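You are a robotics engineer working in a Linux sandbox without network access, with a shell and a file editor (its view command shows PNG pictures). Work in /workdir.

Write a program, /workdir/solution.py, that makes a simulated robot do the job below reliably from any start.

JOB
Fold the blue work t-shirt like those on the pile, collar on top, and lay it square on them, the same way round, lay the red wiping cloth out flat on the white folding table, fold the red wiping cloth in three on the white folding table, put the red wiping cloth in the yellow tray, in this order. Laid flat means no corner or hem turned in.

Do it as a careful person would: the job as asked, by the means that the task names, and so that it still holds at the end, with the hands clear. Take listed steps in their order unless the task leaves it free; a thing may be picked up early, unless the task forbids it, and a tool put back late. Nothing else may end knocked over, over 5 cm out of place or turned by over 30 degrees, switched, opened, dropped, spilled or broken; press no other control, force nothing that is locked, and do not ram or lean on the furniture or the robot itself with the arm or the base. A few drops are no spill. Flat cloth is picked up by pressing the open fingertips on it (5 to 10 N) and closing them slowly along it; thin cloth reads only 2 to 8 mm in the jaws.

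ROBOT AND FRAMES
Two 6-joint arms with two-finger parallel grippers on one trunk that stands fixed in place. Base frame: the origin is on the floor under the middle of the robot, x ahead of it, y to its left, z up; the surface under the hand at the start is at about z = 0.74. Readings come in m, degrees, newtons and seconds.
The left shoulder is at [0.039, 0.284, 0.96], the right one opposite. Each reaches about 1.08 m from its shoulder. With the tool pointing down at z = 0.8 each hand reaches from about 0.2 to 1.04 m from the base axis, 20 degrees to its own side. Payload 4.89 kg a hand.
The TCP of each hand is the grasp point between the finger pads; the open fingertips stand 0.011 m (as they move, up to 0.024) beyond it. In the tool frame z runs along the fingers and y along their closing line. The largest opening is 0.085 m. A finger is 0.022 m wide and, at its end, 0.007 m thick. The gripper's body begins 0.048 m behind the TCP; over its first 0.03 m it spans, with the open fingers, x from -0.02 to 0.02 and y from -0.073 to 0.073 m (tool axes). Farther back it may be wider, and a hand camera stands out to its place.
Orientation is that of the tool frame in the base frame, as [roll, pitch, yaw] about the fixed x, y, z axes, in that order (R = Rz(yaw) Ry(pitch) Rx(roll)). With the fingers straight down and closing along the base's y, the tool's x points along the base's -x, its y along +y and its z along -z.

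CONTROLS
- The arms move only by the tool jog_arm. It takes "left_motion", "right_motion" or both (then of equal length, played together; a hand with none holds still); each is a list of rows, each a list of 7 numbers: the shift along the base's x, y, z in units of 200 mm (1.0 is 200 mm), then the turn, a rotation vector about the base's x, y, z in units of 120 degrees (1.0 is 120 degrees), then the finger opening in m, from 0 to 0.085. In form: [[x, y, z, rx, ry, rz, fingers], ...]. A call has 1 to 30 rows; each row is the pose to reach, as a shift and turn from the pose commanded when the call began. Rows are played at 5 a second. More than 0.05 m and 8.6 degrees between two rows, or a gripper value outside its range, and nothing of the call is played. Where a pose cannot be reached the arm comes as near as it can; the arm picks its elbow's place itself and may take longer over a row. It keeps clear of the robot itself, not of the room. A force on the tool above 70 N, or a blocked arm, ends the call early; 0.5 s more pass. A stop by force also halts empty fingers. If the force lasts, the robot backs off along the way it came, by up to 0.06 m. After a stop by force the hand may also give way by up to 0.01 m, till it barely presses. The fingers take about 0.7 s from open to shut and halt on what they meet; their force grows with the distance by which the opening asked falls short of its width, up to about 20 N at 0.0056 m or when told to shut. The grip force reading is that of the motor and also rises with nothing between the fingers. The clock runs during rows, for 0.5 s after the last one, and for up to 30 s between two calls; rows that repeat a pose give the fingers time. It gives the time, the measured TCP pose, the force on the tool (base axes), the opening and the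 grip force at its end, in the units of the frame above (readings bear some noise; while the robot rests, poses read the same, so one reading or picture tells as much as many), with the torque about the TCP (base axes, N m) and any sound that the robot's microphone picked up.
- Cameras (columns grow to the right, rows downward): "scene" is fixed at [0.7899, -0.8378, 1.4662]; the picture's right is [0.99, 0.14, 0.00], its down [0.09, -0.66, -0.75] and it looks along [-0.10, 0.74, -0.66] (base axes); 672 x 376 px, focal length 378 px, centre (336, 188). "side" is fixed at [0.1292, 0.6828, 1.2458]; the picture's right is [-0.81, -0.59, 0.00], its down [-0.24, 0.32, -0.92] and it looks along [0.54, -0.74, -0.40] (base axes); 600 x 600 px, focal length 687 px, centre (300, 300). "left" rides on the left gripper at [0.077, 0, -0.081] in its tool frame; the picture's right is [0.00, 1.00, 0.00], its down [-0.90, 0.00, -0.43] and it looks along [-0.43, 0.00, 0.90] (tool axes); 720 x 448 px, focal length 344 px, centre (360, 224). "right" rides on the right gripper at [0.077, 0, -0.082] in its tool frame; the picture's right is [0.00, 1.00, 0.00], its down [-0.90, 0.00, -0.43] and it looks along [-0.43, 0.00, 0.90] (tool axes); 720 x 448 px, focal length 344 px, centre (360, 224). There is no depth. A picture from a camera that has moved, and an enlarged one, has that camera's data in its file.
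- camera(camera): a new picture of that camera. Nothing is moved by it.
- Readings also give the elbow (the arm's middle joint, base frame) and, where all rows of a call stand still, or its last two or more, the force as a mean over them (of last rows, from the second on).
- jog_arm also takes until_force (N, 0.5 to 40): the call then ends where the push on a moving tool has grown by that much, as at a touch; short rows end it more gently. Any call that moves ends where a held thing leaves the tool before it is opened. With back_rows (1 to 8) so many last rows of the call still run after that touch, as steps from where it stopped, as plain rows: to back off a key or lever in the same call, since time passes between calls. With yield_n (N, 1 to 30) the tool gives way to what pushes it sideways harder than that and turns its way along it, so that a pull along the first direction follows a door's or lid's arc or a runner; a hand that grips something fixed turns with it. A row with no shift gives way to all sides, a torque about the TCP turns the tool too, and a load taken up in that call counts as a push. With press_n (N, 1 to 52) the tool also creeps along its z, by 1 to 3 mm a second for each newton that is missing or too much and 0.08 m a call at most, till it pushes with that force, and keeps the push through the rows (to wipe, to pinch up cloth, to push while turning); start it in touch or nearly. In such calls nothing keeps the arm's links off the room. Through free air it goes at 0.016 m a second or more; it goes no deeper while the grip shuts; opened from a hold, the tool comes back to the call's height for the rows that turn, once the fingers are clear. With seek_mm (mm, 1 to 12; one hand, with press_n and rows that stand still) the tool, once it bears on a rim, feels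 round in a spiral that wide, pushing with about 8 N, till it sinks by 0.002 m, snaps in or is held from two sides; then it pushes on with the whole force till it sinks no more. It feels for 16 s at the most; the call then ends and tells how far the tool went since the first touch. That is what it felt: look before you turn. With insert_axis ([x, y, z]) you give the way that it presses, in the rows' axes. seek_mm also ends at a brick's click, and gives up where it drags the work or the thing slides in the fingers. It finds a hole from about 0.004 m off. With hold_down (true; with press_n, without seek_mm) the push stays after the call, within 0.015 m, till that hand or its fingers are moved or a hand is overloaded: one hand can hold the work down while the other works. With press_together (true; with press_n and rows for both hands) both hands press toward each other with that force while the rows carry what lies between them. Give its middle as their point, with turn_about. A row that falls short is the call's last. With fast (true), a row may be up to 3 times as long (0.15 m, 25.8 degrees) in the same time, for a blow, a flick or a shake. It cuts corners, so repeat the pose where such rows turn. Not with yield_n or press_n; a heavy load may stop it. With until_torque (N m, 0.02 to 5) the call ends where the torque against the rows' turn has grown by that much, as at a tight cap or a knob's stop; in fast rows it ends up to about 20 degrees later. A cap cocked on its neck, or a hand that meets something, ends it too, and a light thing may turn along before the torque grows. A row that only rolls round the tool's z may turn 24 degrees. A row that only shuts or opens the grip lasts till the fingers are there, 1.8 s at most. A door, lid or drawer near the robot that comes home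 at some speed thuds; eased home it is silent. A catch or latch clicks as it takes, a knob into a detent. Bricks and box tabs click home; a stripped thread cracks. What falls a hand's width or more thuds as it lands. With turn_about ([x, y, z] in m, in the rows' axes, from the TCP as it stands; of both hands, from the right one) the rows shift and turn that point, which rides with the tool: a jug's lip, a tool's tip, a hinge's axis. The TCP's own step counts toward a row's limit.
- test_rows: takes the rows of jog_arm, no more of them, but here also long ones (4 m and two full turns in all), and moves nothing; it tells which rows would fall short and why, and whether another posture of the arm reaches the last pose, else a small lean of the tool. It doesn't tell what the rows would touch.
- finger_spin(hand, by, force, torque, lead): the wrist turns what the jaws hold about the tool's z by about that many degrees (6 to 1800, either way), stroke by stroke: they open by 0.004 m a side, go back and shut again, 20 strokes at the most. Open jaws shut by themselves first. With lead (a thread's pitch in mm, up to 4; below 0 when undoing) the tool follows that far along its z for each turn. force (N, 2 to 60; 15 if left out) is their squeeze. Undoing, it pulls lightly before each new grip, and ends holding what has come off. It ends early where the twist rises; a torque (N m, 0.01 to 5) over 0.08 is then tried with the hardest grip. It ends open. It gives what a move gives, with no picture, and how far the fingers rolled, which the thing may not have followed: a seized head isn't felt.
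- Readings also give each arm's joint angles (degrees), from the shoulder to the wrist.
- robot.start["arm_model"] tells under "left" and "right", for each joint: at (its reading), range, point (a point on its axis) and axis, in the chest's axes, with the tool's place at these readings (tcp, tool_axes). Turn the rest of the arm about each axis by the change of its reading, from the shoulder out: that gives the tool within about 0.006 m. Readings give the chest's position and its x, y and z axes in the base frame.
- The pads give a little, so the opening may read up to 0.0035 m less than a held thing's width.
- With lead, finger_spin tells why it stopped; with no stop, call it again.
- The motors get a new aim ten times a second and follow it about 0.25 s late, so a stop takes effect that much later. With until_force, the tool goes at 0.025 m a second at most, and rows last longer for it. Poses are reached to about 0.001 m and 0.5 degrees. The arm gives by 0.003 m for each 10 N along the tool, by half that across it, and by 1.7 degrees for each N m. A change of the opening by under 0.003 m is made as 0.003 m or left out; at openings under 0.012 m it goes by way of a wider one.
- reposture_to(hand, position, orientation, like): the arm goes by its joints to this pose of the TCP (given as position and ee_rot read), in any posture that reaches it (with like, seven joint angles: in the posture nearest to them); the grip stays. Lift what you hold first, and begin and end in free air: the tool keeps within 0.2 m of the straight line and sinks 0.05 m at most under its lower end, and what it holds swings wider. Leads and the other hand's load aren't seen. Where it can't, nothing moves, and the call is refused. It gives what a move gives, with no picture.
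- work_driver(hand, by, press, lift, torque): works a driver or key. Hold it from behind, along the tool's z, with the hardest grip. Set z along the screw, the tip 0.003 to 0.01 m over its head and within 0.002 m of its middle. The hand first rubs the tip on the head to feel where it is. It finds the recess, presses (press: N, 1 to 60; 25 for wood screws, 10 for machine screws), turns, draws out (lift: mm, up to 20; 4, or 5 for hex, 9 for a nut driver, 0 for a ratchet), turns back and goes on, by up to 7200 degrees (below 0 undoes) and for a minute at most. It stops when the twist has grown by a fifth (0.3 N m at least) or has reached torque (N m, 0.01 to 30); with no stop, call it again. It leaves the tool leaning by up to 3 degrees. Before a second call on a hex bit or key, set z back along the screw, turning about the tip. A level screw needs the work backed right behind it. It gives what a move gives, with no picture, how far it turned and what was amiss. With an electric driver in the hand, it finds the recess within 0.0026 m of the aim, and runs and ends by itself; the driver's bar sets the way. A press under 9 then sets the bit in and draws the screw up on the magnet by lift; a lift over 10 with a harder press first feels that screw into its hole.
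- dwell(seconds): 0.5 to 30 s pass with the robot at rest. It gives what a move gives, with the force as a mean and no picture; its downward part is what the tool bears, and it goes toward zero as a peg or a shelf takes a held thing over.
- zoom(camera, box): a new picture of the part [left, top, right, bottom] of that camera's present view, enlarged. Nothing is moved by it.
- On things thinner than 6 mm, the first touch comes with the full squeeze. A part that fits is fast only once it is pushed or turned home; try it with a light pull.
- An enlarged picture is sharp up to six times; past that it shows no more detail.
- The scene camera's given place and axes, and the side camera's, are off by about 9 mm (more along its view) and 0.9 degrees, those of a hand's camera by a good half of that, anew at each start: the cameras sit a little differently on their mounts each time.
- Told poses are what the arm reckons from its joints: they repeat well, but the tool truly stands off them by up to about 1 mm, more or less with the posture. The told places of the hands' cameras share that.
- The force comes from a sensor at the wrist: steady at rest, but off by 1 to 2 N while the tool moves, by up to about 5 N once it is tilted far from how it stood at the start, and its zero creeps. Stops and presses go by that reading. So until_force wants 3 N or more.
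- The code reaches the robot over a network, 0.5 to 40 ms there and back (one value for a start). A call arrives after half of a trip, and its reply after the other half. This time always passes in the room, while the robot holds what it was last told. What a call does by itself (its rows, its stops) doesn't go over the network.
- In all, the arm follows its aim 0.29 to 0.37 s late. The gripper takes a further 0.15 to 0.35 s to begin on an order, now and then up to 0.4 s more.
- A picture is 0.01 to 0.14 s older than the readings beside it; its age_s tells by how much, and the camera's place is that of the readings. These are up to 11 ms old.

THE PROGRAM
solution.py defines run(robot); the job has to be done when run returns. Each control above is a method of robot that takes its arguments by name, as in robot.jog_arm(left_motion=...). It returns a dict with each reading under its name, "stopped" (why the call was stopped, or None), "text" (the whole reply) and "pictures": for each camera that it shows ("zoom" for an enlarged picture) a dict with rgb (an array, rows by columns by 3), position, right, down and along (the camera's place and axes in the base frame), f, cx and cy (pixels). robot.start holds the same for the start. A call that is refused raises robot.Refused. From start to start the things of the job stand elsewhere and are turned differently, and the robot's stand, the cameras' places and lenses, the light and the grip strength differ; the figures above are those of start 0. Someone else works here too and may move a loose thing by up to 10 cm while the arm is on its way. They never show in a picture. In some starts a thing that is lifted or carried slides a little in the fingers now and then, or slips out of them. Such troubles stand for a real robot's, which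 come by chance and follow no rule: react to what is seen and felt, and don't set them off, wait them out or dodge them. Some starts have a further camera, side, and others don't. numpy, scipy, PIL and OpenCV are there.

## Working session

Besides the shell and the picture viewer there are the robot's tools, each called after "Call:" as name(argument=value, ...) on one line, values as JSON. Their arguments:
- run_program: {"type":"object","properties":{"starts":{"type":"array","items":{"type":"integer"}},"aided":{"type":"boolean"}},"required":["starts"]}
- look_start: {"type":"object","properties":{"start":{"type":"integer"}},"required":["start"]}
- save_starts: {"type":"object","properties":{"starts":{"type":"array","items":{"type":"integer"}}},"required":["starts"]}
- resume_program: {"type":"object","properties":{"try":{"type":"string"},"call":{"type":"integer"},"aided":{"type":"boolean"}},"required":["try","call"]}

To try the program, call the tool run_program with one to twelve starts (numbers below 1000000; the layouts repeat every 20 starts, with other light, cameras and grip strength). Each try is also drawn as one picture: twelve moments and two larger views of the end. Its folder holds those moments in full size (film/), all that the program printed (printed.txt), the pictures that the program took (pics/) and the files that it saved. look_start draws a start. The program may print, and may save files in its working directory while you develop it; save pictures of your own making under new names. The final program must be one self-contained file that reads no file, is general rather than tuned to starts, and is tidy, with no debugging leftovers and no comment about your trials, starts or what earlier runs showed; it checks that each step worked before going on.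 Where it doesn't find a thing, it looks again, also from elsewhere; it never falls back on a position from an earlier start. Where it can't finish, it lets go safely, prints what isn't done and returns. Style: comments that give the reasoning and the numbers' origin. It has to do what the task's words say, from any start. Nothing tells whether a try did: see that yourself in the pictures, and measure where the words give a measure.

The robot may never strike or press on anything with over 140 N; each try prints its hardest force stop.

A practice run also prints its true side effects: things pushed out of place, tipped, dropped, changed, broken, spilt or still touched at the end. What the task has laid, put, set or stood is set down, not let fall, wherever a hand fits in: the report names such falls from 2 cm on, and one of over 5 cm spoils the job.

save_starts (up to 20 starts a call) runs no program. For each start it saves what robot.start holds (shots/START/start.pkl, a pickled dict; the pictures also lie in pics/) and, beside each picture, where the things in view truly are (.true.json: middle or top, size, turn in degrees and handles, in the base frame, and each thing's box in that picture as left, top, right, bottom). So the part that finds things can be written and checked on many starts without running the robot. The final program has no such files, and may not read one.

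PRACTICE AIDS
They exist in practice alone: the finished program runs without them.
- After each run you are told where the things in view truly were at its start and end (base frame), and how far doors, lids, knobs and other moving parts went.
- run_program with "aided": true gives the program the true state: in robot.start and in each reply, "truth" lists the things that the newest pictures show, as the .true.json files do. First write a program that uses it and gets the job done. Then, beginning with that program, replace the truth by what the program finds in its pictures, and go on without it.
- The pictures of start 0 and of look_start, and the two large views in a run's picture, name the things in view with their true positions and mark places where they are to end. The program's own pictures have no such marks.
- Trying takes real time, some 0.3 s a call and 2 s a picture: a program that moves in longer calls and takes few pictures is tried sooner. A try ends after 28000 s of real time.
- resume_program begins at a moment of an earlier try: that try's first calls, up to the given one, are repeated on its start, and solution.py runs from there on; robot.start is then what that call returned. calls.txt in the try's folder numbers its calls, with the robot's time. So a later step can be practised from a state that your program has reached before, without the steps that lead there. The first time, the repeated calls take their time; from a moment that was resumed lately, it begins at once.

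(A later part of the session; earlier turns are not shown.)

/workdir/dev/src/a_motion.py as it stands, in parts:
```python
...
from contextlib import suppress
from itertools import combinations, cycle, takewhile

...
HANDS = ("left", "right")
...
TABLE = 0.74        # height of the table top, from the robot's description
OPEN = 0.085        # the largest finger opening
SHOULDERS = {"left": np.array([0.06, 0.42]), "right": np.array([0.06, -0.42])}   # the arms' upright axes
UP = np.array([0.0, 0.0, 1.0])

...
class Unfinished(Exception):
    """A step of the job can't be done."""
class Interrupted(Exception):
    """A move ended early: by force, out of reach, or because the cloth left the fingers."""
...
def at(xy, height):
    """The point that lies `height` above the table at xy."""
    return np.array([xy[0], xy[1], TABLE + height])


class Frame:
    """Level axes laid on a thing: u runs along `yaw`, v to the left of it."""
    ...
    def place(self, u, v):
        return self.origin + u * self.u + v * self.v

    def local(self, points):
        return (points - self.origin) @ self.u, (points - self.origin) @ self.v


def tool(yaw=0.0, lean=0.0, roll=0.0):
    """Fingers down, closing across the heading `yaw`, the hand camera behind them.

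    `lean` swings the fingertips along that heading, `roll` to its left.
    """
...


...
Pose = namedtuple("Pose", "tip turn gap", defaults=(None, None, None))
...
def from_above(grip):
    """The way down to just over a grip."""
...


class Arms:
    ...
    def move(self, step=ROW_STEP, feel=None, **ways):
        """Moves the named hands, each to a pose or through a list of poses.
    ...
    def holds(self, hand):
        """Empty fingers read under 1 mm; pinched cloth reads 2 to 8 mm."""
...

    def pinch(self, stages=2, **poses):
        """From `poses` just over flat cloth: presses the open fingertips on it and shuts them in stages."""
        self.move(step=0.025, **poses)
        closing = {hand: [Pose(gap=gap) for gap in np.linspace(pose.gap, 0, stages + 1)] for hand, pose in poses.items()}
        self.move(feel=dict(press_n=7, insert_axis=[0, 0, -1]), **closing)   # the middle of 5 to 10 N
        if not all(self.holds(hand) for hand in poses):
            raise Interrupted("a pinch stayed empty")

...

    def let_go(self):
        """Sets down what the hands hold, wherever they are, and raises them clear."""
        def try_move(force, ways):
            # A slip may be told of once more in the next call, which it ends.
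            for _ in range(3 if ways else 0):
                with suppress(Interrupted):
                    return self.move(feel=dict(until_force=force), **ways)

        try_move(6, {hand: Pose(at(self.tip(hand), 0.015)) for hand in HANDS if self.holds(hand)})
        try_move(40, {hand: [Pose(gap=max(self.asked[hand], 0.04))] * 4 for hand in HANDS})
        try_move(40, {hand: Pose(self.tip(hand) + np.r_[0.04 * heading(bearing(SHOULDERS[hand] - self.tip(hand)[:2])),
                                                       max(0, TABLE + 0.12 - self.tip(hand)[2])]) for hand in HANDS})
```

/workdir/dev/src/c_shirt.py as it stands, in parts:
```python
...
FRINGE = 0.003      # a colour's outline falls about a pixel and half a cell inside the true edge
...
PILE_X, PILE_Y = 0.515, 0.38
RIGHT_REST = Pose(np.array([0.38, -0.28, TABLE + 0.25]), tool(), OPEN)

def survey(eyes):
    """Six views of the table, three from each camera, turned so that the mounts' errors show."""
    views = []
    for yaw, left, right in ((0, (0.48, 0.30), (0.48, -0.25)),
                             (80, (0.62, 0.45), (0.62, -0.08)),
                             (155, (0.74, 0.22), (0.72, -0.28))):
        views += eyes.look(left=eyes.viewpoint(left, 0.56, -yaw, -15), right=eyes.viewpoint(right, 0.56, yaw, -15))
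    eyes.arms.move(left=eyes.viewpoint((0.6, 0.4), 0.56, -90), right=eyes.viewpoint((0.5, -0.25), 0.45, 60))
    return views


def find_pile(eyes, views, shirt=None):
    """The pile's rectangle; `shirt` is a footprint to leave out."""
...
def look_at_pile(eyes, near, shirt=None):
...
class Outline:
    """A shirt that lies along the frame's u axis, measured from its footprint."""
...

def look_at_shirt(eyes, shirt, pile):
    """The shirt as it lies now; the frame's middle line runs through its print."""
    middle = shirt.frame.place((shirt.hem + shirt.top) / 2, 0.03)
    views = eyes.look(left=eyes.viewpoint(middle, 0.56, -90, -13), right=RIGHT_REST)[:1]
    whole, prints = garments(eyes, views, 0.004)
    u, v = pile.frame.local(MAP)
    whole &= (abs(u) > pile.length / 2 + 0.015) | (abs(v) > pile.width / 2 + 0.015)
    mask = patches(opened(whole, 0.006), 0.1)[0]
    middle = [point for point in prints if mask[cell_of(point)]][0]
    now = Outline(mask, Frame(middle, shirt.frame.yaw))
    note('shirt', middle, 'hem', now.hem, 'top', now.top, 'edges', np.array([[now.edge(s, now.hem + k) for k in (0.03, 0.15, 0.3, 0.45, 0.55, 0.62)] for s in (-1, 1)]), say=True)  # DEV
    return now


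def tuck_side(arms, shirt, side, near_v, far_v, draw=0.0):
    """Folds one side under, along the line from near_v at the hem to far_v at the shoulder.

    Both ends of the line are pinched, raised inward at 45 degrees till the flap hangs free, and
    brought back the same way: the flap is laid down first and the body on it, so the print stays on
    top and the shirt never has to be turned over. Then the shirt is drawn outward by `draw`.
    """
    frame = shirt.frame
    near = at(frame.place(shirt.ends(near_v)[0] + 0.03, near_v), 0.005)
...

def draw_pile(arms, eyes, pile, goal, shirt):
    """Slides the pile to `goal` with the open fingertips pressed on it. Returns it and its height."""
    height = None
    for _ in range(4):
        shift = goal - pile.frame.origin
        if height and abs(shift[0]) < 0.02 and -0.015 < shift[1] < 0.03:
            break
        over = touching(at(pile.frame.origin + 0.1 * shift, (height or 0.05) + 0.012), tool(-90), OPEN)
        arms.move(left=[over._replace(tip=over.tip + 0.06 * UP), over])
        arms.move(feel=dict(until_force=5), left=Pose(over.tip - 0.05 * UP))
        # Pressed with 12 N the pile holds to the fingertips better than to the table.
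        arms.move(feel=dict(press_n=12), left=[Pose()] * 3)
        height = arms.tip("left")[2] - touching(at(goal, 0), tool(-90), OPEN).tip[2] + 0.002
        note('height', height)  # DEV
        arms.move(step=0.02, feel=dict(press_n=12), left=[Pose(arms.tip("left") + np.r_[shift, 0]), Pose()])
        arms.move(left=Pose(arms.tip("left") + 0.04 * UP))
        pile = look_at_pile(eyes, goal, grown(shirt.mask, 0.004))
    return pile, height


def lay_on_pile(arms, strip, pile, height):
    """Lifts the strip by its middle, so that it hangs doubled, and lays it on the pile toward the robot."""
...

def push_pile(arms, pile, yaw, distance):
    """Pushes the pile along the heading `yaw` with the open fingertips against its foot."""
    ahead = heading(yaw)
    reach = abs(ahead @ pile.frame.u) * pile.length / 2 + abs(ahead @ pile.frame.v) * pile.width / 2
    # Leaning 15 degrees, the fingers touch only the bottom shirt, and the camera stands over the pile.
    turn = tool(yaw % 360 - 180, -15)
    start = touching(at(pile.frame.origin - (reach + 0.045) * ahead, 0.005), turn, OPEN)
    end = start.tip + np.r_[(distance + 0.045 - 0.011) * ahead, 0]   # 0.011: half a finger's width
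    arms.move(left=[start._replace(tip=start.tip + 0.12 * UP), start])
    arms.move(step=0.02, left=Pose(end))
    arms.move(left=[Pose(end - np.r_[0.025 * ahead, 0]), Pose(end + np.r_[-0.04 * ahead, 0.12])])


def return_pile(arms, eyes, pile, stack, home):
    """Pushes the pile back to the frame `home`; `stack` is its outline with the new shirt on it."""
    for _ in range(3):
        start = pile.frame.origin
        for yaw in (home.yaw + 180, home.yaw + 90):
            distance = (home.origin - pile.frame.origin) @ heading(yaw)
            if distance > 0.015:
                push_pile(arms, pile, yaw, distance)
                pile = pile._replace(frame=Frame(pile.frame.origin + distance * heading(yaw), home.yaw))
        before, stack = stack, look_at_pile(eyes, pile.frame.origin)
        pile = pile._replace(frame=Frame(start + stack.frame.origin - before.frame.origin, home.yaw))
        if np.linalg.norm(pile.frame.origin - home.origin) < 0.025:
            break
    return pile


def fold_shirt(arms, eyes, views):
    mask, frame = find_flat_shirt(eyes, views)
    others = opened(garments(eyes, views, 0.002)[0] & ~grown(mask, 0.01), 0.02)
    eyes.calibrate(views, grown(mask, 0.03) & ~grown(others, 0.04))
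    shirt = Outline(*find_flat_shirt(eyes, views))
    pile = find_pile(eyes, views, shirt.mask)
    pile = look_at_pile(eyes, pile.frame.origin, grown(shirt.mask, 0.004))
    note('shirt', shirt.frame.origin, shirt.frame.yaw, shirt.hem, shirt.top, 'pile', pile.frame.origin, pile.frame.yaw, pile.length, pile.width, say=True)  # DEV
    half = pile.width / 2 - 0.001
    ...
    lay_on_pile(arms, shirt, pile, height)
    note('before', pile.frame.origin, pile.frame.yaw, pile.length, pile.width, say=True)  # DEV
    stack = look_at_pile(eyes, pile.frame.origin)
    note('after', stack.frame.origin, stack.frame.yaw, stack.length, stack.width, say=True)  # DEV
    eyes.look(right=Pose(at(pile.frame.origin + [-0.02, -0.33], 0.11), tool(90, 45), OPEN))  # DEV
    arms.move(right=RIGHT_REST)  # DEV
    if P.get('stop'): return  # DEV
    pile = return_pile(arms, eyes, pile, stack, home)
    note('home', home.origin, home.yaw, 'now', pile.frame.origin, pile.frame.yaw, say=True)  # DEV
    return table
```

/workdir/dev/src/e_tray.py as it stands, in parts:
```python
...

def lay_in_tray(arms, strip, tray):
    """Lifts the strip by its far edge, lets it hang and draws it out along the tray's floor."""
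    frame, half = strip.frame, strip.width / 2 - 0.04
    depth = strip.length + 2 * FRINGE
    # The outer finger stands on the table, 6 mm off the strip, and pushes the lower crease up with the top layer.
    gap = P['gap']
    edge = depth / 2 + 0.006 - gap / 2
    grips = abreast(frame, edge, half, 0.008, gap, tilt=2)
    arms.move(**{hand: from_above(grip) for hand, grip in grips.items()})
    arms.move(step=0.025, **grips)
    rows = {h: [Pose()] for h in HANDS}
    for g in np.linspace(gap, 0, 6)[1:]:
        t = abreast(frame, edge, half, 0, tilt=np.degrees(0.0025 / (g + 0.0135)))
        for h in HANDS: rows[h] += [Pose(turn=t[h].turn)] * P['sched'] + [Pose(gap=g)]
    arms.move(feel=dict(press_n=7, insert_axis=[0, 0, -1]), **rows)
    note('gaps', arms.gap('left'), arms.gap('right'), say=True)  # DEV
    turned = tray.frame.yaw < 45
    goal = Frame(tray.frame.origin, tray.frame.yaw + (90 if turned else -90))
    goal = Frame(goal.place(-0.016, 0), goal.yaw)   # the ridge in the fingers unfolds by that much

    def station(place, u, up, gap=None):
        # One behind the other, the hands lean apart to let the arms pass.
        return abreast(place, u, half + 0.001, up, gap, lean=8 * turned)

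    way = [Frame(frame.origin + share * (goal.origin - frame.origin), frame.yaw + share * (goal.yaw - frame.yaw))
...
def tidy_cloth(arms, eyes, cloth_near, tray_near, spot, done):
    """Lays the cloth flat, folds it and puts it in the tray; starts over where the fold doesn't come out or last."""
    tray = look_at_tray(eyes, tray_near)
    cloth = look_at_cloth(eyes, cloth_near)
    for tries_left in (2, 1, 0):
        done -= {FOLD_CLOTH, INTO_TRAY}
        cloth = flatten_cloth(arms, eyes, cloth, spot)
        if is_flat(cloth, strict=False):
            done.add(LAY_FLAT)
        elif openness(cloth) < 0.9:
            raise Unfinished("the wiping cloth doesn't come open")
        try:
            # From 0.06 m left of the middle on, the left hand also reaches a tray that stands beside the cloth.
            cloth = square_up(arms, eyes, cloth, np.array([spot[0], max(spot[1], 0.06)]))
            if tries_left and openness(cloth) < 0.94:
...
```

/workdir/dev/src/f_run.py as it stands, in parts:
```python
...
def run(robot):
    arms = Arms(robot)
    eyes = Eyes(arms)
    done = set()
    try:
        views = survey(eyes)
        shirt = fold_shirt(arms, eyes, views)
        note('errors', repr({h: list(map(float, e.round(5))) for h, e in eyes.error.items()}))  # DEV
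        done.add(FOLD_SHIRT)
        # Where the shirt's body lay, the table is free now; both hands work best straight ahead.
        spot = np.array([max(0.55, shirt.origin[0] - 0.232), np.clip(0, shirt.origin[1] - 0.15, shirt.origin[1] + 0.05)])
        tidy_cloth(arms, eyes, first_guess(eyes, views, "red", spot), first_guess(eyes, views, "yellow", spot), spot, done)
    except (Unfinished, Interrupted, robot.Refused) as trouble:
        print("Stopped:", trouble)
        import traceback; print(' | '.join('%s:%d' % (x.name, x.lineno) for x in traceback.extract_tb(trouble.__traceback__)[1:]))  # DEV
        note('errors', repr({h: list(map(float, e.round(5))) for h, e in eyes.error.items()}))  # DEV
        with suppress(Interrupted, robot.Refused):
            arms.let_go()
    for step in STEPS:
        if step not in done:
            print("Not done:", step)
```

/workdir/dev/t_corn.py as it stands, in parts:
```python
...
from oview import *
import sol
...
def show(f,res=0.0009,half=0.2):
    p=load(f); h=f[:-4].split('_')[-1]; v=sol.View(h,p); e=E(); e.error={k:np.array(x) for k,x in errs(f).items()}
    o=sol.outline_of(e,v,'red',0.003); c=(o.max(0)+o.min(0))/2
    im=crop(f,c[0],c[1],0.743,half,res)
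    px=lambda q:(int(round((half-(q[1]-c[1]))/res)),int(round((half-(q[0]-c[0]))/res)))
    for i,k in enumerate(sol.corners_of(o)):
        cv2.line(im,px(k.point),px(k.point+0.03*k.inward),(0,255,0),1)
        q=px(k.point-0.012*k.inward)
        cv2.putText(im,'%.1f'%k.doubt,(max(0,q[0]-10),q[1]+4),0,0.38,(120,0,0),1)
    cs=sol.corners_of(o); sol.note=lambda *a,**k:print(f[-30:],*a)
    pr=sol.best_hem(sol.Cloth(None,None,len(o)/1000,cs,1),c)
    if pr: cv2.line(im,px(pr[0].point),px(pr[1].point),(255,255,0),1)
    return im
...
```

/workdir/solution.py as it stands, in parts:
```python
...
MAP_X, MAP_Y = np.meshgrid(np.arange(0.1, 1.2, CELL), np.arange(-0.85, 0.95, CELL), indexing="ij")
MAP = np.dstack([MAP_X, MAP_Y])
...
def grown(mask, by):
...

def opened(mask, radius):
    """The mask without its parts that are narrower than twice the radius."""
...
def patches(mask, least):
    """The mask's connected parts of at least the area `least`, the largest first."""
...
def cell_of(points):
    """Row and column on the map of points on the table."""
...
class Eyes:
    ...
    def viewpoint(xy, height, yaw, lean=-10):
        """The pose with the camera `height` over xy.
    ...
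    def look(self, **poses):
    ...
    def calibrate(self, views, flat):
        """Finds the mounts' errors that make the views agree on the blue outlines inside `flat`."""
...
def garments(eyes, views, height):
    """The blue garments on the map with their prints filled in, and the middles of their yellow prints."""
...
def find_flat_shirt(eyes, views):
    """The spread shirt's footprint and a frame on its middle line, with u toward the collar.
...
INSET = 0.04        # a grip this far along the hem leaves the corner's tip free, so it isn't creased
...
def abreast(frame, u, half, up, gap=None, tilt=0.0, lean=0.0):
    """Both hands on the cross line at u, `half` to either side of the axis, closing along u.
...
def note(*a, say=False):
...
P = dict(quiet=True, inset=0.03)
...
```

View /workdir/dev/m.png

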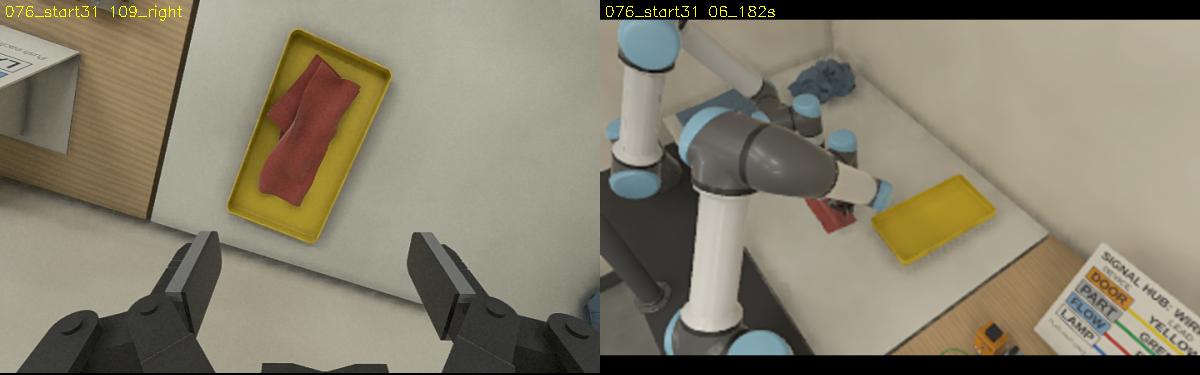

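```bash
cd /workdir/dev; sed -i 's/sol.Cloth(None,None,len(o)\/1000,cs,1)/sol.Cloth(None,None,len(o)\/1000,cs)/' t_corn.py; python3 - <<'E'
p='src/a_motion.py'; s=open(p).read()
a=s.index('    def pinch(self, stages=2, **poses):'); b=s.index('    def let_go')
s=s[:a]+'''    def pinch(self, closing=None, **poses):
        """From `poses` just over flat cloth: presses the open fingertips on it and shuts them along it.

        `closing` may give each hand's own list of poses for that. Raises Interrupted if a hand stays empty.
        """
        self.move(step=0.025, **poses)
        closing = closing or {hand: [Pose(gap=pose.gap * share) for share in (1, 0.5, 0)]
                              for hand, pose in poses.items()}
        self.move(feel=dict(press_n=7, insert_axis=[0, 0, -1]), **closing)   # the middle of 5 to 10 N
        if not all(self.holds(hand) for hand in poses):
            raise Interrupted("a pinch stayed empty")

    def pinch_from_above(self, closing=None, **poses):
        """Comes down along the fingers and pinches."""
        self.move(**{hand: from_above(pose) for hand, pose in poses.items()})
        self.pinch(closing, **poses)

'''+s[b:]
open(p,'w').write(s)

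p='src/e_tray.py'; s=open(p).read()
a=s.index('def lay_in_tray'); b=s.index('    turned = tray.frame.yaw < 45')
s=s[:a]+'''def pinch_strip(arms, frame, edge, half, gap):
    """Pinches all three layers of the strip at u = edge, with the outer fingers on the table beyond it.

    Those fingers push the lower crease up with the top layer. So that they don't ride over it, the
    hands shut in five stages and tilt ever more: the inner fingers stand 2.5 mm higher, on the layers.
    """
    closing = {hand: [Pose()] for hand in HANDS}
    for left_open in np.linspace(gap, 0, 6)[1:]:
        for hand, pose in abreast(frame, edge, half, 0, tilt=np.degrees(0.0025 / (left_open + 2 * FINGER))).items():
            closing[hand] += [Pose(turn=pose.turn), Pose(gap=left_open)]
    arms.pinch_from_above(closing, **abreast(frame, edge, half, 0.008, gap, tilt=2))
    note('gaps', arms.gap('left'), arms.gap('right'), say=True)  # DEV


def lay_in_tray(arms, strip, tray):
    """Lifts the strip by its far edge, lets it hang and draws it out along the tray's floor."""
    frame, half, gap = strip.frame, strip.width / 2 - INSET, 0.065
    depth = strip.length + 2 * FRINGE
    edge = depth / 2 + 0.006 - gap / 2   # the outer fingers come down 6 mm off the strip
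    pinch_strip(arms, frame, edge, half, gap)
'''+s[b:]
open(p,'w').write(s)
p='src/a_motion.py'; s=open(p).read()
s=s.replace("OPEN = 0.085        # the largest finger opening\n","OPEN = 0.085        # the largest finger opening\nFINGER = 0.007      # a finger's thickness at its end\n")
open(p,'w').write(s)

p='src/c_shirt.py'; s=open(p).read()
a=s.index('def look_at_shirt'); b=s.index('def tuck_side')
s=s[:a]+'''def look_at_shirt(eyes, shirt, pile):
    """The shirt as it lies now; the frame's middle line runs through its print."""
    u, v = pile.frame.local(MAP)
    beside_pile = (abs(u) > pile.length / 2 + 0.015) | (abs(v) > pile.width / 2 + 0.015)
    for aside in (0.03, -0.07, 0.13):
        middle = shirt.frame.place((shirt.hem + shirt.top) / 2, aside)
        views = eyes.look(left=eyes.viewpoint(middle, 0.56, -90, -13), right=RIGHT_REST)[:1]
        whole, prints = garments(eyes, views, 0.004)
        for mask, middle in product(patches(opened(whole & beside_pile, 0.006), 0.1), prints):
            if mask[cell_of(middle)]:
                now = Outline(mask, Frame(middle, shirt.frame.yaw))
                note('shirt', middle, 'hem', now.hem, 'top', now.top, 'edges', np.array([[now.edge(s, now.hem + k) for k in (0.03, 0.15, 0.3, 0.45, 0.55, 0.62)] for s in (-1, 1)]), say=True)  # DEV
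                return now
    raise Unfinished("the t-shirt can't be seen with its print on top")


'''+s[b:]
a=s.index('def draw_pile')
s=s[:a]+'''def fold_side(arms, eyes, shirt, pile, side, near_v, far_v, draw):
    """Tucks one side under, again if its sleeve still sticks out. Returns the shirt as it lies then."""
    for _ in range(3):
        try:
            tuck_side(arms, shirt, side, near_v, far_v, draw)
        except Interrupted as trouble:
            note('trouble', trouble, say=True)  # DEV
            arms.let_go()
        shirt = look_at_shirt(eyes, shirt, pile)
        if (side * shirt.v).max() < side * near_v + 0.04:   # unfolded, the sleeve stands out by 0.22 m
            return shirt
    raise Unfinished("a side of the t-shirt doesn't stay folded under")


'''+s[a:]
a=s.index('def fold_shirt')
s=s[:a]+'''def find_shirt_and_pile(eyes):
    """Surveys the table and finds the cameras' errors on the spread shirt. Returns it, the pile and the views."""
    for height in (0.56, 0.6):
        views = survey(eyes, height)
        found = find_flat_shirt(eyes, views)
        if found:
            others = opened(garments(eyes, views, 0.002)[0] & ~grown(found[0], 0.01), 0.02)
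            eyes.calibrate(views, grown(found[0], 0.03) & ~grown(others, 0.04))
            found = find_flat_shirt(eyes, views)
        pile = found and find_pile(eyes, views, found[0])
        if pile:
            return Outline(*found), look_at_pile(eyes, pile.frame.origin, grown(found[0], 0.004)), views
    raise Unfinished("the spread t-shirt and its pile can't be seen")


def fold_shirt(arms, eyes, shirt, pile):
    """Folds the shirt to the pile's size and lays it on the pile. Tells whether it lies square there."""
    note('shirt', shirt.frame.origin, shirt.frame.yaw, shirt.hem, shirt.top, 'pile', pile.frame.origin, pile.frame.yaw, pile.length, pile.width, say=True)  # DEV
    half = pile.width / 2 - 0.001
    # The first fold also draws the shirt to the right, so that the pile finds room within both hands' reach.
    draw = np.clip(shirt.frame.origin[1] + 2 * half + 0.05 - PILE_Y, 0.03, 0.12)
    # The few mm on the pinch lines make up for how far each end of a fold rolls as it is set down.
    shirt = fold_side(arms, eyes, shirt, pile, -1, -half + 0.002, -half + 0.007, draw)
    shirt = fold_side(arms, eyes, shirt, pile, 1, half + 0.002, half - 0.005, 0.02)
    pile = look_at_pile(eyes, pile.frame.origin, grown(shirt.mask, 0.004))
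    home = pile.frame
    for tries_left in (2, 1, 0):
        beside = MAP[shirt.mask & (abs(MAP_X - PILE_X) < pile.length / 2), 1].max() + half + 0.02
        pile, height = draw_pile(arms, eyes, pile, np.array([max(PILE_X, home.origin[0]), beside]), shirt)
        try:
            lay_on_pile(arms, shirt, pile, height)
            break
        except Interrupted as trouble:
            note('trouble', trouble, say=True)  # DEV
            arms.let_go()
            length, shirt = shirt.top - shirt.hem, look_at_shirt(eyes, shirt, pile)
            if not tries_left or shirt.top - shirt.hem < length - 0.03:
                raise Unfinished("the t-shirt doesn't stay in the fingers") from None
    note('before', pile.frame.origin, pile.frame.yaw, pile.length, pile.width, say=True)  # DEV
    stack = look_at_pile(eyes, pile.frame.origin)
    note('after', stack.frame.origin, stack.frame.yaw, stack.length, stack.width, say=True)  # DEV
    eyes.look(right=Pose(at(pile.frame.origin + [-0.02, -0.33], 0.11), tool(90, 45), OPEN)) if P.get('side') else 0  # DEV
    arms.move(right=RIGHT_REST) if P.get('side') else 0  # DEV
    if P.get('stop'): return  # DEV
    square = sticks_out(stack, pile) < 0.025
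    note('square', sticks_out(stack, pile), say=True)  # DEV
    return_pile(arms, eyes, pile, stack, home)
    return square
'''
a=s.index('def push_pile')
s=s[:a]+'''def sticks_out(stack, pile):
    """How far the outline of the `stack` stands out over that of the `pile` it was before."""
    u, v = pile.frame.local(stack.frame.origin)
    return max(abs(u) + (stack.length - pile.length) / 2, abs(v) + (stack.width - pile.width) / 2)


'''+s[a:]
s=s.replace('''        if np.linalg.norm(pile.frame.origin - home.origin) < 0.025:
            break
    return pile
''','''        note('home', home.origin, home.yaw, 'now', pile.frame.origin, pile.frame.yaw, say=True)  # DEV
        if np.linalg.norm(pile.frame.origin - home.origin) < 0.025:
            return
    print("The pile isn't quite back in its place.")
''')
s=s.replace('def survey(eyes):','def survey(eyes, height):').replace('''        views += eyes.look(left=eyes.viewpoint(left, 0.56, -yaw, -15), right=eyes.viewpoint(right, 0.56, yaw, -15))''','''        views += eyes.look(left=eyes.viewpoint(left, height, -yaw, -15), right=eyes.viewpoint(right, height, yaw, -15))''').replace("for height in (0.56, 0.6):","for height in (0.56, 0.52):")
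open(p,'w').write(s)
p='src/a_motion.py'; s=open(p).read()
s=s.replace('import combinations, cycle, takewhile','import combinations, cycle, product, takewhile')
open(p,'w').write(s)

p='src/f_run.py'; s=open(p).read()
s=s.replace('''        views = survey(eyes)
        shirt = fold_shirt(arms, eyes, views)
''','''        shirt, pile, views = find_shirt_and_pile(eyes)
''').replace('''        done.add(FOLD_SHIRT)
''','''        if fold_shirt(arms, eyes, shirt, pile):
            done.add(FOLD_SHIRT)
''').replace('''        spot = np.array([max(0.55, shirt.origin[0] - 0.232), np.clip(0, shirt.origin[1] - 0.15, shirt.origin[1] + 0.05)])
''','''        x, y = shirt.frame.origin
        spot = np.array([max(0.55, x - 0.232), np.clip(0, y - 0.15, y + 0.05)])
''')
open(p,'w').write(s)
p='src/e_tray.py'; s=open(p).read()
s=s.replace('''    for tries_left in (2, 1, 0):
        done -=''','''    for tries_left in (2, 1, 0):
        if tries_left < 2 - P.get('redo', 9): return  # DEV
        done -=''')
open(p,'w').write(s)
E
cat > e15.py <<'E'

P.update(rounds=9, redo=0)
E
python3 build.py e15.py; python3 - <<'E'
import ast,builtins
src=open('/workdir/solution.py').read(); t=ast.parse(src)
names={n.id for n in ast.walk(t) if isinstance(n,ast.Name) and isinstance(n.ctx,ast.Load)}
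defs={n.id for n in ast.walk(t) if isinstance(n,ast.Name) and not isinstance(n.ctx,ast.Load)}|{n.name for n in ast.walk(t) if isinstance(n,(ast.FunctionDef,ast.ClassDef,ast.ExceptHandler))}|{a.arg for n in ast.walk(t) if isinstance(n,ast.arguments) for a in n.args+n.kwonlyargs+[x for x in (n.vararg,n.kwarg) if x]}|{(a.asname or a.name) for n in ast.walk(t) if isinstance(n,(ast.Import,ast.ImportFrom)) for a in n.names}
print(names-defs-set(dir(builtins)))
E
cat packs.py
```

```text
set()
import sys,glob,re; sys.path.insert(0,'/workdir/dev')
from oview import *
ims=[];b2=[]
for d in sys.argv[1:]:
    L=open(d+'/log.txt').read()
    m=re.findall(r'before \[ *([-\d.]+) +([-\d.]+) *\] ([-\d.]+)',L)
    if not m: continue
    b=list(map(float,m[-1])); fs=sorted(glob.glob(d+'/pics/*left.png'))
    best=None
    for f in fs:
        p=load(f)
        if np.hypot(*(p['position'][:2]-b[:2]))<0.006: best=f
    ims.append(crop(best,b[0]+0.003,b[1],0.79,0.21,0.001,(0.366,0.286,b[2]),0.19))
sheet(ims,3 if len(ims)==6 else min(len(ims),4))
```

Call:
run_program(starts=[200,201,202,203,204,205,206,207,208,209,210,211], aided=true)

```text
start 200: the program ran to its end; ended at 347 s after 146 calls; force stops 0; side effects: none; picture: runs/080_start200/film.png
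truly, at the start (base frame, m): blue work t-shirt middle [0.668, 0.21, 0.742], its own corners (two of the hem, then the upper outer ends) [[0.301, 0.459, 0.742], [0.301, -0.039, 0.742], [0.85, -0.152, 0.741], [0.85, 0.572, 0.741]], the middle of its top edge [0.982, 0.21, 0.742], 100% lying open; red wiping cloth middle [0.533, -0.16, 0.756], its own corners [[0.472, -0.106, 0.741], [0.426, -0.196, 0.741], [0.664, -0.199, 0.741], [0.529, -0.052, 0.741]], 34% lying open; white folding table top [0.655, 0.212, 0.74], turned 90.0 degrees; wiper tray top [0.839, -0.328, 0.744], turned -83.0 degrees; yellow tray middle [0.839, -0.328, 0.755], turned -83.0 degrees
truly, at the end (base frame, m): blue work t-shirt middle [0.463, 0.647, 0.791], its own corners (two of the hem, then the upper outer ends) [[0.608, 0.738, 0.787], [0.614, 0.6, 0.787], [0.552, 0.616, 0.784], [0.55, 0.66, 0.789]], the middle of its top edge [0.645, 0.649, 0.781], 30% lying open; red wiping cloth middle [0.832, -0.327, 0.747], its own corners [[0.711, -0.404, 0.745], [0.97, -0.366, 0.746], [0.953, -0.266, 0.748], [0.696, -0.301, 0.751]], 38% lying open; white folding table top [0.655, 0.212, 0.74], turned 90.0 degrees; wiper tray top [0.833, -0.332, 0.744], turned -84.0 degrees; folded blue t-shirt middle [0.484, 0.642, 0.769], turned -87.0 degrees; folded blue t-shirt middle [0.49, 0.647, 0.75], turned -89.0 degrees

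start 201: the program ran to its end; ended at 404 s after 177 calls; force stops 0; side effects: none; picture: runs/080_start201/film.png
truly, at the start (base frame, m): blue work t-shirt middle [0.618, 0.11, 0.742], its own corners (two of the hem, then the upper outer ends) [[0.251, 0.359, 0.742], [0.251, -0.139, 0.742], [0.801, -0.252, 0.741], [0.8, 0.472, 0.741]], the middle of its top edge [0.931, 0.11, 0.742], 100% lying open; red wiping cloth middle [0.483, -0.259, 0.756], its own corners [[0.422, -0.206, 0.741], [0.376, -0.296, 0.741], [0.614, -0.299, 0.741], [0.479, -0.152, 0.741]], 34% lying open; white folding table top [0.605, 0.113, 0.74], turned 90.0 degrees; wiper tray top [0.688, -0.457, 0.744], turned -86.0 degrees; yellow tray middle [0.688, -0.457, 0.755], turned -86.0 degrees; green lead middle [0.471, -0.66, 0.743]
truly, at the end (base frame, m): blue work t-shirt middle [0.422, 0.561, 0.792], its own corners (two of the hem, then the upper outer ends) [[0.572, 0.653, 0.791], [0.543, 0.518, 0.799], [0.493, 0.547, 0.784], [0.515, 0.57, 0.805]], the middle of its top edge [0.604, 0.567, 0.781], 29% lying open; red wiping cloth middle [0.579, 0.069, 0.742], its own corners [[0.443, 0.206, 0.747], [0.434, -0.057, 0.745], [0.703, -0.068, 0.741], [0.729, 0.184, 0.741]], 95% lying open; white folding table top [0.605, 0.113, 0.74], turned 90.0 degrees; wiper tray top [0.688, -0.457, 0.744], turned -86.0 degrees; folded blue t-shirt middle [0.441, 0.554, 0.769], turned -88.0 degrees; folded blue t-shirt middle [0.446, 0.557, 0.75], turned -91.0 degrees
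Not done: fold the wiping cloth in three
Not done: put the wiping cloth in the tray

start 202: the program ran to its end; ended at 553 s after 231 calls; force stops 1, the hardest at 70 N; side effects: none; picture: runs/080_start202/film.png
truly, at the start (base frame, m): blue work t-shirt middle [0.618, 0.16, 0.742], its own corners (two of the hem, then the upper outer ends) [[0.251, 0.409, 0.742], [0.251, -0.089, 0.742], [0.8, -0.202, 0.741], [0.8, 0.522, 0.741]], the middle of its top edge [0.932, 0.16, 0.742], 100% lying open; red wiping cloth middle [0.482, -0.21, 0.757], its own corners [[0.422, -0.155, 0.741], [0.376, -0.246, 0.741], [0.614, -0.257, 0.773], [0.478, -0.1, 0.741]], 33% lying open; white folding table top [0.605, 0.162, 0.74], turned 90.0 degrees; wiper tray top [0.755, -0.345, 0.744], turned -90.0 degrees; yellow tray middle [0.755, -0.345, 0.755], turned -90.0 degrees; green lead middle [0.471, -0.61, 0.743]; green plug middle [0.361, -0.578, 0.747], turned 90.0 degrees
truly, at the end (base frame, m): blue work t-shirt middle [0.411, 0.553, 0.79], its own corners (two of the hem, then the upper outer ends) [[0.554, 0.649, 0.789], [0.564, 0.501, 0.787], [0.504, 0.553, 0.788], [0.486, 0.568, 0.791]], the middle of its top edge [0.587, 0.56, 0.785], 30% lying open; red wiping cloth middle [0.558, 0.053, 0.743], its own corners [[0.413, 0.185, 0.749], [0.422, -0.062, 0.76], [0.681, -0.019, 0.741], [0.687, 0.154, 0.774]], 90% lying open; white folding table top [0.605, 0.162, 0.74], turned 90.0 degrees; wiper tray top [0.755, -0.345, 0.744], turned -90.0 degrees; folded blue t-shirt middle [0.43, 0.548, 0.769], turned -86.0 degrees; folded blue t-shirt middle [0.435, 0.553, 0.75], turned -89.0 degrees
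Not done: lay the wiping cloth out flat
Not done: fold the wiping cloth in three
Not done: put the wiping cloth in the tray

start 203: the program ran to its end; ended at 317 s after 136 calls; force stops 0; side effects: none; picture: runs/080_start203/film.png
truly, at the start (base frame, m): blue work t-shirt middle [0.668, 0.26, 0.742], its own corners (two of the hem, then the upper outer ends) [[0.301, 0.509, 0.742], [0.301, 0.011, 0.742], [0.85, -0.102, 0.741], [0.85, 0.622, 0.741]], the middle of its top edge [0.982, 0.26, 0.742], 100% lying open; red wiping cloth middle [0.532, -0.11, 0.757], its own corners [[0.472, -0.055, 0.741], [0.426, -0.146, 0.741], [0.664, -0.157, 0.773], [0.528, 0.0, 0.741]], 33% lying open; white folding table top [0.655, 0.262, 0.74], turned 90.0 degrees; wiper tray top [0.805, -0.245, 0.744], turned -90.0 degrees; yellow tray middle [0.805, -0.245, 0.755], turned -90.0 degrees
truly, at the end (base frame, m): blue work t-shirt middle [0.498, 0.712, 0.792], its own corners (two of the hem, then the upper outer ends) [[0.64, 0.78, 0.791], [0.648, 0.663, 0.79], [0.572, 0.705, 0.784], [0.584, 0.718, 0.805]], the middle of its top edge [0.676, 0.707, 0.781], 28% lying open; red wiping cloth middle [0.804, -0.244, 0.747], its own corners [[0.668, -0.302, 0.745], [0.93, -0.308, 0.745], [0.938, -0.202, 0.749], [0.683, -0.196, 0.748]], 38% lying open; white folding table top [0.655, 0.262, 0.74], turned 90.0 degrees; wiper tray top [0.805, -0.247, 0.744], turned -90.0 degrees; folded blue t-shirt middle [0.523, 0.702, 0.769], turned -89.0 degrees; folded blue t-shirt middle [0.528, 0.707, 0.75], turned -91.0 degrees

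start 204: the program ran to its end; ended at 339 s after 144 calls; force stops 0; side effects: none; picture: runs/080_start204/film.png
truly, at the start (base frame, m): blue work t-shirt middle [0.618, 0.16, 0.742], its own corners (two of the hem, then the upper outer ends) [[0.251, 0.409, 0.742], [0.251, -0.089, 0.742], [0.8, -0.202, 0.741], [0.8, 0.522, 0.741]], the middle of its top edge [0.932, 0.16, 0.742], 100% lying open; red wiping cloth middle [0.482, -0.21, 0.757], its own corners [[0.422, -0.155, 0.741], [0.376, -0.246, 0.741], [0.614, -0.257, 0.773], [0.478, -0.1, 0.741]], 33% lying open; white folding table top [0.605, 0.162, 0.74], turned 90.0 degrees; wiper tray top [0.755, -0.345, 0.744], turned -90.0 degrees; yellow tray middle [0.755, -0.345, 0.755], turned -90.0 degrees
truly, at the end (base frame, m): blue work t-shirt middle [0.419, 0.612, 0.791], its own corners (two of the hem, then the upper outer ends) [[0.544, 0.664, 0.799], [0.567, 0.549, 0.786], [0.513, 0.605, 0.784], [0.51, 0.593, 0.798]], the middle of its top edge [0.599, 0.61, 0.781], 29% lying open; red wiping cloth middle [0.751, -0.344, 0.751], its own corners [[0.886, -0.302, 0.758], [0.633, -0.3, 0.773], [0.612, -0.386, 0.745], [0.846, -0.371, 0.745]], 31% lying open; white folding table top [0.605, 0.162, 0.74], turned 90.0 degrees; wiper tray top [0.755, -0.347, 0.744], turned -90.0 degrees; folded blue t-shirt middle [0.436, 0.607, 0.769], turned -90.0 degrees; folded blue t-shirt middle [0.442, 0.611, 0.75], turned -92.0 degrees; yellow tray middle [0.755, -0.347, 0.755], turned -90.0 degrees
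Not done: fold the t-shirt and lay it square on the pile

start 205: the program ran to its end; ended at 348 s after 152 calls; force stops 0; side effects: none; picture: runs/080_start205/film.png
truly, at the start (base frame, m): blue work t-shirt middle [0.618, 0.16, 0.742], its own corners (two of the hem, then the upper outer ends) [[0.251, 0.409, 0.742], [0.251, -0.089, 0.742], [0.801, -0.202, 0.741], [0.8, 0.522, 0.741]], the middle of its top edge [0.931, 0.16, 0.742], 100% lying open; red wiping cloth middle [0.482, -0.21, 0.757], its own corners [[0.422, -0.155, 0.741], [0.376, -0.246, 0.741], [0.614, -0.257, 0.773], [0.478, -0.1, 0.741]], 33% lying open; white folding table top [0.605, 0.163, 0.74], turned 90.0 degrees; wiper tray top [0.755, -0.345, 0.744], turned -90.0 degrees; yellow tray middle [0.755, -0.345, 0.755], turned -90.0 degrees; green lead middle [0.471, -0.61, 0.743]; green plug middle [0.361, -0.578, 0.747], turned 90.0 degrees
truly, at the end (base frame, m): blue work t-shirt middle [0.414, 0.581, 0.791], its own corners (two of the hem, then the upper outer ends) [[0.558, 0.66, 0.788], [0.565, 0.533, 0.788], [0.493, 0.607, 0.785], [0.496, 0.561, 0.794]], the middle of its top edge [0.592, 0.591, 0.781], 29% lying open; red wiping cloth middle [0.753, -0.346, 0.748], its own corners [[0.877, -0.312, 0.748], [0.63, -0.295, 0.758], [0.618, -0.404, 0.745], [0.88, -0.383, 0.745]], 37% lying open; white folding table top [0.605, 0.163, 0.74], turned 90.0 degrees; wiper tray top [0.755, -0.346, 0.744], turned -90.0 degrees; folded blue t-shirt middle [0.436, 0.578, 0.769], turned -88.0 degrees; folded blue t-shirt middle [0.441, 0.582, 0.75], turned -90.0 degrees; yellow tray middle [0.755, -0.346, 0.755], turned -90.0 degrees

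start 206: the program ran to its end; ended at 393 s after 160 calls; force stops 0; side effects: none; picture: runs/080_start206/film.png
truly, at the start (base frame, m): blue work t-shirt middle [0.618, 0.16, 0.742], its own corners (two of the hem, then the upper outer ends) [[0.251, 0.409, 0.742], [0.251, -0.089, 0.742], [0.801, -0.202, 0.741], [0.8, 0.522, 0.741]], the middle of its top edge [0.931, 0.16, 0.742], 100% lying open; red wiping cloth middle [0.481, -0.21, 0.757], its own corners [[0.422, -0.155, 0.741], [0.376, -0.246, 0.741], [0.612, -0.251, 0.773], [0.479, -0.102, 0.741]], 33% lying open; white folding table top [0.605, 0.163, 0.74], turned 90.0 degrees; wiper tray top [0.776, -0.336, 0.744], turned -89.0 degrees; yellow tray middle [0.776, -0.336, 0.755], turned -89.0 degrees
truly, at the end (base frame, m): blue work t-shirt middle [0.431, 0.611, 0.792], its own corners (two of the hem, then the upper outer ends) [[0.583, 0.704, 0.795], [0.572, 0.568, 0.788], [0.505, 0.602, 0.784], [0.53, 0.6, 0.797]], the middle of its top edge [0.612, 0.602, 0.781], 29% lying open; red wiping cloth middle [0.783, -0.329, 0.747], its own corners [[0.903, -0.272, 0.747], [0.655, -0.287, 0.751], [0.656, -0.395, 0.745], [0.915, -0.375, 0.745]], 37% lying open; white folding table top [0.605, 0.163, 0.74], turned 90.0 degrees; wiper tray top [0.776, -0.337, 0.744], turned -89.0 degrees; folded blue t-shirt middle [0.45, 0.603, 0.769], turned -89.0 degrees; folded blue t-shirt middle [0.455, 0.608, 0.75], turned -92.0 degrees; yellow tray middle [0.776, -0.337, 0.755], turned -89.0 degrees

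start 207: the program ran to its end; ended at 341 s after 144 calls; force stops 0; side effects: none; picture: runs/080_start207/film.png
truly, at the start (base frame, m): blue work t-shirt middle [0.618, 0.21, 0.742], its own corners (two of the hem, then the upper outer ends) [[0.251, 0.459, 0.742], [0.251, -0.039, 0.742], [0.8, -0.152, 0.741], [0.8, 0.572, 0.741]], the middle of its top edge [0.932, 0.21, 0.742], 100% lying open; red wiping cloth middle [0.482, -0.16, 0.757], its own corners [[0.422, -0.105, 0.741], [0.376, -0.196, 0.741], [0.614, -0.207, 0.773], [0.478, -0.05, 0.741]], 33% lying open; white folding table top [0.605, 0.212, 0.74], turned 90.0 degrees; wiper tray top [0.755, -0.295, 0.744], turned -90.0 degrees; yellow tray middle [0.755, -0.295, 0.755], turned -90.0 degrees; green lead middle [0.471, -0.56, 0.743]; green plug middle [0.361, -0.528, 0.747], turned 90.0 degrees
truly, at the end (base frame, m): blue work t-shirt middle [0.409, 0.648, 0.792], its own corners (two of the hem, then the upper outer ends) [[0.553, 0.756, 0.79], [0.564, 0.617, 0.785], [0.484, 0.645, 0.784], [0.485, 0.609, 0.801]], the middle of its top edge [0.587, 0.672, 0.781], 28% lying open; red wiping cloth middle [0.758, -0.292, 0.749], its own corners [[0.881, -0.248, 0.749], [0.626, -0.245, 0.753], [0.631, -0.352, 0.745], [0.887, -0.345, 0.746]], 36% lying open; white folding table top [0.605, 0.212, 0.74], turned 90.0 degrees; wiper tray top [0.755, -0.297, 0.744], turned -90.0 degrees; folded blue t-shirt middle [0.43, 0.642, 0.769], turned -84.0 degrees; folded blue t-shirt middle [0.435, 0.647, 0.75], turned -86.0 degrees; yellow tray middle [0.755, -0.297, 0.755], turned -90.0 degrees

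start 208: the program ran to its end; ended at 351 s after 159 calls; force stops 0; side effects: none; picture: runs/080_start208/film.png
truly, at the start (base frame, m): blue work t-shirt middle [0.618, 0.06, 0.742], its own corners (two of the hem, then the upper outer ends) [[0.251, 0.309, 0.742], [0.251, -0.189, 0.742], [0.8, -0.302, 0.741], [0.8, 0.422, 0.741]], the middle of its top edge [0.932, 0.06, 0.742], 100% lying open; red wiping cloth middle [0.482, -0.31, 0.757], its own corners [[0.422, -0.255, 0.741], [0.376, -0.346, 0.741], [0.614, -0.357, 0.773], [0.478, -0.2, 0.741]], 33% lying open; white folding table top [0.605, 0.062, 0.74], turned 90.0 degrees; wiper tray top [0.755, -0.445, 0.744], turned -90.0 degrees; yellow tray middle [0.755, -0.445, 0.755], turned -90.0 degrees
truly, at the end (base frame, m): blue work t-shirt middle [0.417, 0.465, 0.793], its own corners (two of the hem, then the upper outer ends) [[0.554, 0.549, 0.796], [0.568, 0.423, 0.784], [0.484, 0.481, 0.785], [0.515, 0.469, 0.804]], the middle of its top edge [0.595, 0.467, 0.781], 28% lying open; red wiping cloth middle [0.756, -0.441, 0.747], its own corners [[0.625, -0.499, 0.745], [0.887, -0.503, 0.747], [0.885, -0.398, 0.749], [0.624, -0.393, 0.746]], 38% lying open; white folding table top [0.605, 0.062, 0.74], turned 90.0 degrees; wiper tray top [0.754, -0.445, 0.744], turned -90.0 degrees; folded blue t-shirt middle [0.437, 0.469, 0.769], turned -85.0 degrees; folded blue t-shirt middle [0.441, 0.472, 0.75], turned -88.0 degrees; yellow tray middle [0.754, -0.445, 0.755], turned -90.0 degrees

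start 209: the program ran to its end; ended at 321 s after 146 calls; force stops 0; side effects: none; picture: runs/080_start209/film.png
truly, at the start (base frame, m): blue work t-shirt middle [0.568, 0.11, 0.742], its own corners (two of the hem, then the upper outer ends) [[0.201, 0.359, 0.742], [0.201, -0.139, 0.742], [0.75, -0.252, 0.741], [0.75, 0.472, 0.741]], the middle of its top edge [0.882, 0.11, 0.742], 100% lying open; red wiping cloth middle [0.433, -0.26, 0.756], its own corners [[0.372, -0.206, 0.741], [0.326, -0.296, 0.741], [0.564, -0.299, 0.741], [0.429, -0.152, 0.741]], 34% lying open; white folding table top [0.555, 0.112, 0.74], turned 90.0 degrees; wiper tray top [0.762, -0.474, 0.744], turned 5.0 degrees; yellow tray middle [0.762, -0.474, 0.755], turned 5.0 degrees
truly, at the end (base frame, m): blue work t-shirt middle [0.368, 0.528, 0.792], its own corners (two of the hem, then the upper outer ends) [[0.509, 0.575, 0.791], [0.532, 0.47, 0.785], [0.448, 0.533, 0.788], [0.45, 0.492, 0.804]], the middle of its top edge [0.546, 0.54, 0.781], 28% lying open; red wiping cloth middle [0.768, -0.48, 0.747], its own corners [[0.692, -0.355, 0.745], [0.727, -0.617, 0.746], [0.826, -0.599, 0.751], [0.799, -0.344, 0.749]], 39% lying open; white folding table top [0.555, 0.112, 0.74], turned 90.0 degrees; wiper tray top [0.765, -0.476, 0.744], turned 5.0 degrees; folded blue t-shirt middle [0.388, 0.528, 0.769], turned -88.0 degrees; folded blue t-shirt middle [0.392, 0.531, 0.75], turned -91.0 degrees; yellow tray middle [0.765, -0.476, 0.755], turned 5.0 degrees

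start 210: the program ran to its end; ended at 315 s after 139 calls; force stops 0; side effects: none; picture: runs/080_start210/film.png
truly, at the start (base frame, m): blue work t-shirt middle [0.668, 0.16, 0.742], its own corners (two of the hem, then the upper outer ends) [[0.301, 0.409, 0.742], [0.301, -0.089, 0.742], [0.85, -0.202, 0.741], [0.85, 0.522, 0.741]], the middle of its top edge [0.982, 0.16, 0.742], 100% lying open; red wiping cloth middle [0.532, -0.21, 0.757], its own corners [[0.472, -0.155, 0.741], [0.426, -0.246, 0.741], [0.664, -0.257, 0.773], [0.528, -0.1, 0.741]], 33% lying open; white folding table top [0.655, 0.162, 0.74], turned 90.0 degrees; wiper tray top [0.805, -0.345, 0.744], turned -90.0 degrees; green plug middle [0.411, -0.578, 0.747], turned 90.0 degrees; yellow tray middle [0.805, -0.345, 0.755], turned -90.0 degrees; green lead middle [0.521, -0.61, 0.743]
truly, at the end (base frame, m): blue work t-shirt middle [0.453, 0.574, 0.791], its own corners (two of the hem, then the upper outer ends) [[0.584, 0.645, 0.795], [0.605, 0.543, 0.79], [0.547, 0.559, 0.788], [0.537, 0.574, 0.8]], the middle of its top edge [0.631, 0.593, 0.781], 29% lying open; red wiping cloth middle [0.802, -0.342, 0.749], its own corners [[0.664, -0.392, 0.745], [0.927, -0.401, 0.746], [0.933, -0.293, 0.748], [0.687, -0.293, 0.748]], 37% lying open; white folding table top [0.655, 0.162, 0.74], turned 90.0 degrees; wiper tray top [0.805, -0.346, 0.744], turned -90.0 degrees; folded blue t-shirt middle [0.475, 0.57, 0.769], turned -85.0 degrees; folded blue t-shirt middle [0.48, 0.575, 0.75], turned -87.0 degrees

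start 211: the program ran to its end; ended at 801 s after 363 calls; force stops 0; side effects: none; picture: runs/080_start211/film.png
truly, at the start (base frame, m): blue work t-shirt middle [0.568, 0.16, 0.742], its own corners (two of the hem, then the upper outer ends) [[0.201, 0.409, 0.742], [0.201, -0.089, 0.742], [0.75, -0.202, 0.741], [0.75, 0.522, 0.741]], the middle of its top edge [0.882, 0.16, 0.742], 100% lying open; red wiping cloth middle [0.433, -0.21, 0.756], its own corners [[0.372, -0.156, 0.741], [0.326, -0.246, 0.741], [0.564, -0.249, 0.741], [0.429, -0.102, 0.741]], 34% lying open; white folding table top [0.555, 0.162, 0.74], turned 90.0 degrees; wiper tray top [0.735, -0.417, 0.744], turned -94.0 degrees; yellow tray middle [0.735, -0.417, 0.755], turned -94.0 degrees; green lead middle [0.421, -0.61, 0.743]
truly, at the end (base frame, m): blue work t-shirt middle [0.376, 0.603, 0.792], its own corners (two of the hem, then the upper outer ends) [[0.524, 0.711, 0.8], [0.519, 0.568, 0.794], [0.446, 0.59, 0.784], [0.473, 0.604, 0.8]], the middle of its top edge [0.557, 0.605, 0.781], 29% lying open; red wiping cloth middle [0.727, -0.409, 0.749], its own corners [[0.599, -0.372, 0.774], [0.854, -0.371, 0.75], [0.848, -0.471, 0.755], [0.591, -0.45, 0.748]], 36% lying open; white folding table top [0.555, 0.162, 0.74], turned 90.0 degrees; wiper tray top [0.73, -0.419, 0.744], turned -94.0 degrees; folded blue t-shirt middle [0.398, 0.6, 0.769], turned -86.0 degrees; folded blue t-shirt middle [0.403, 0.603, 0.75], turned -88.0 degrees; yellow tray middle [0.73, -0.419, 0.755], turned -94.0 degrees
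```

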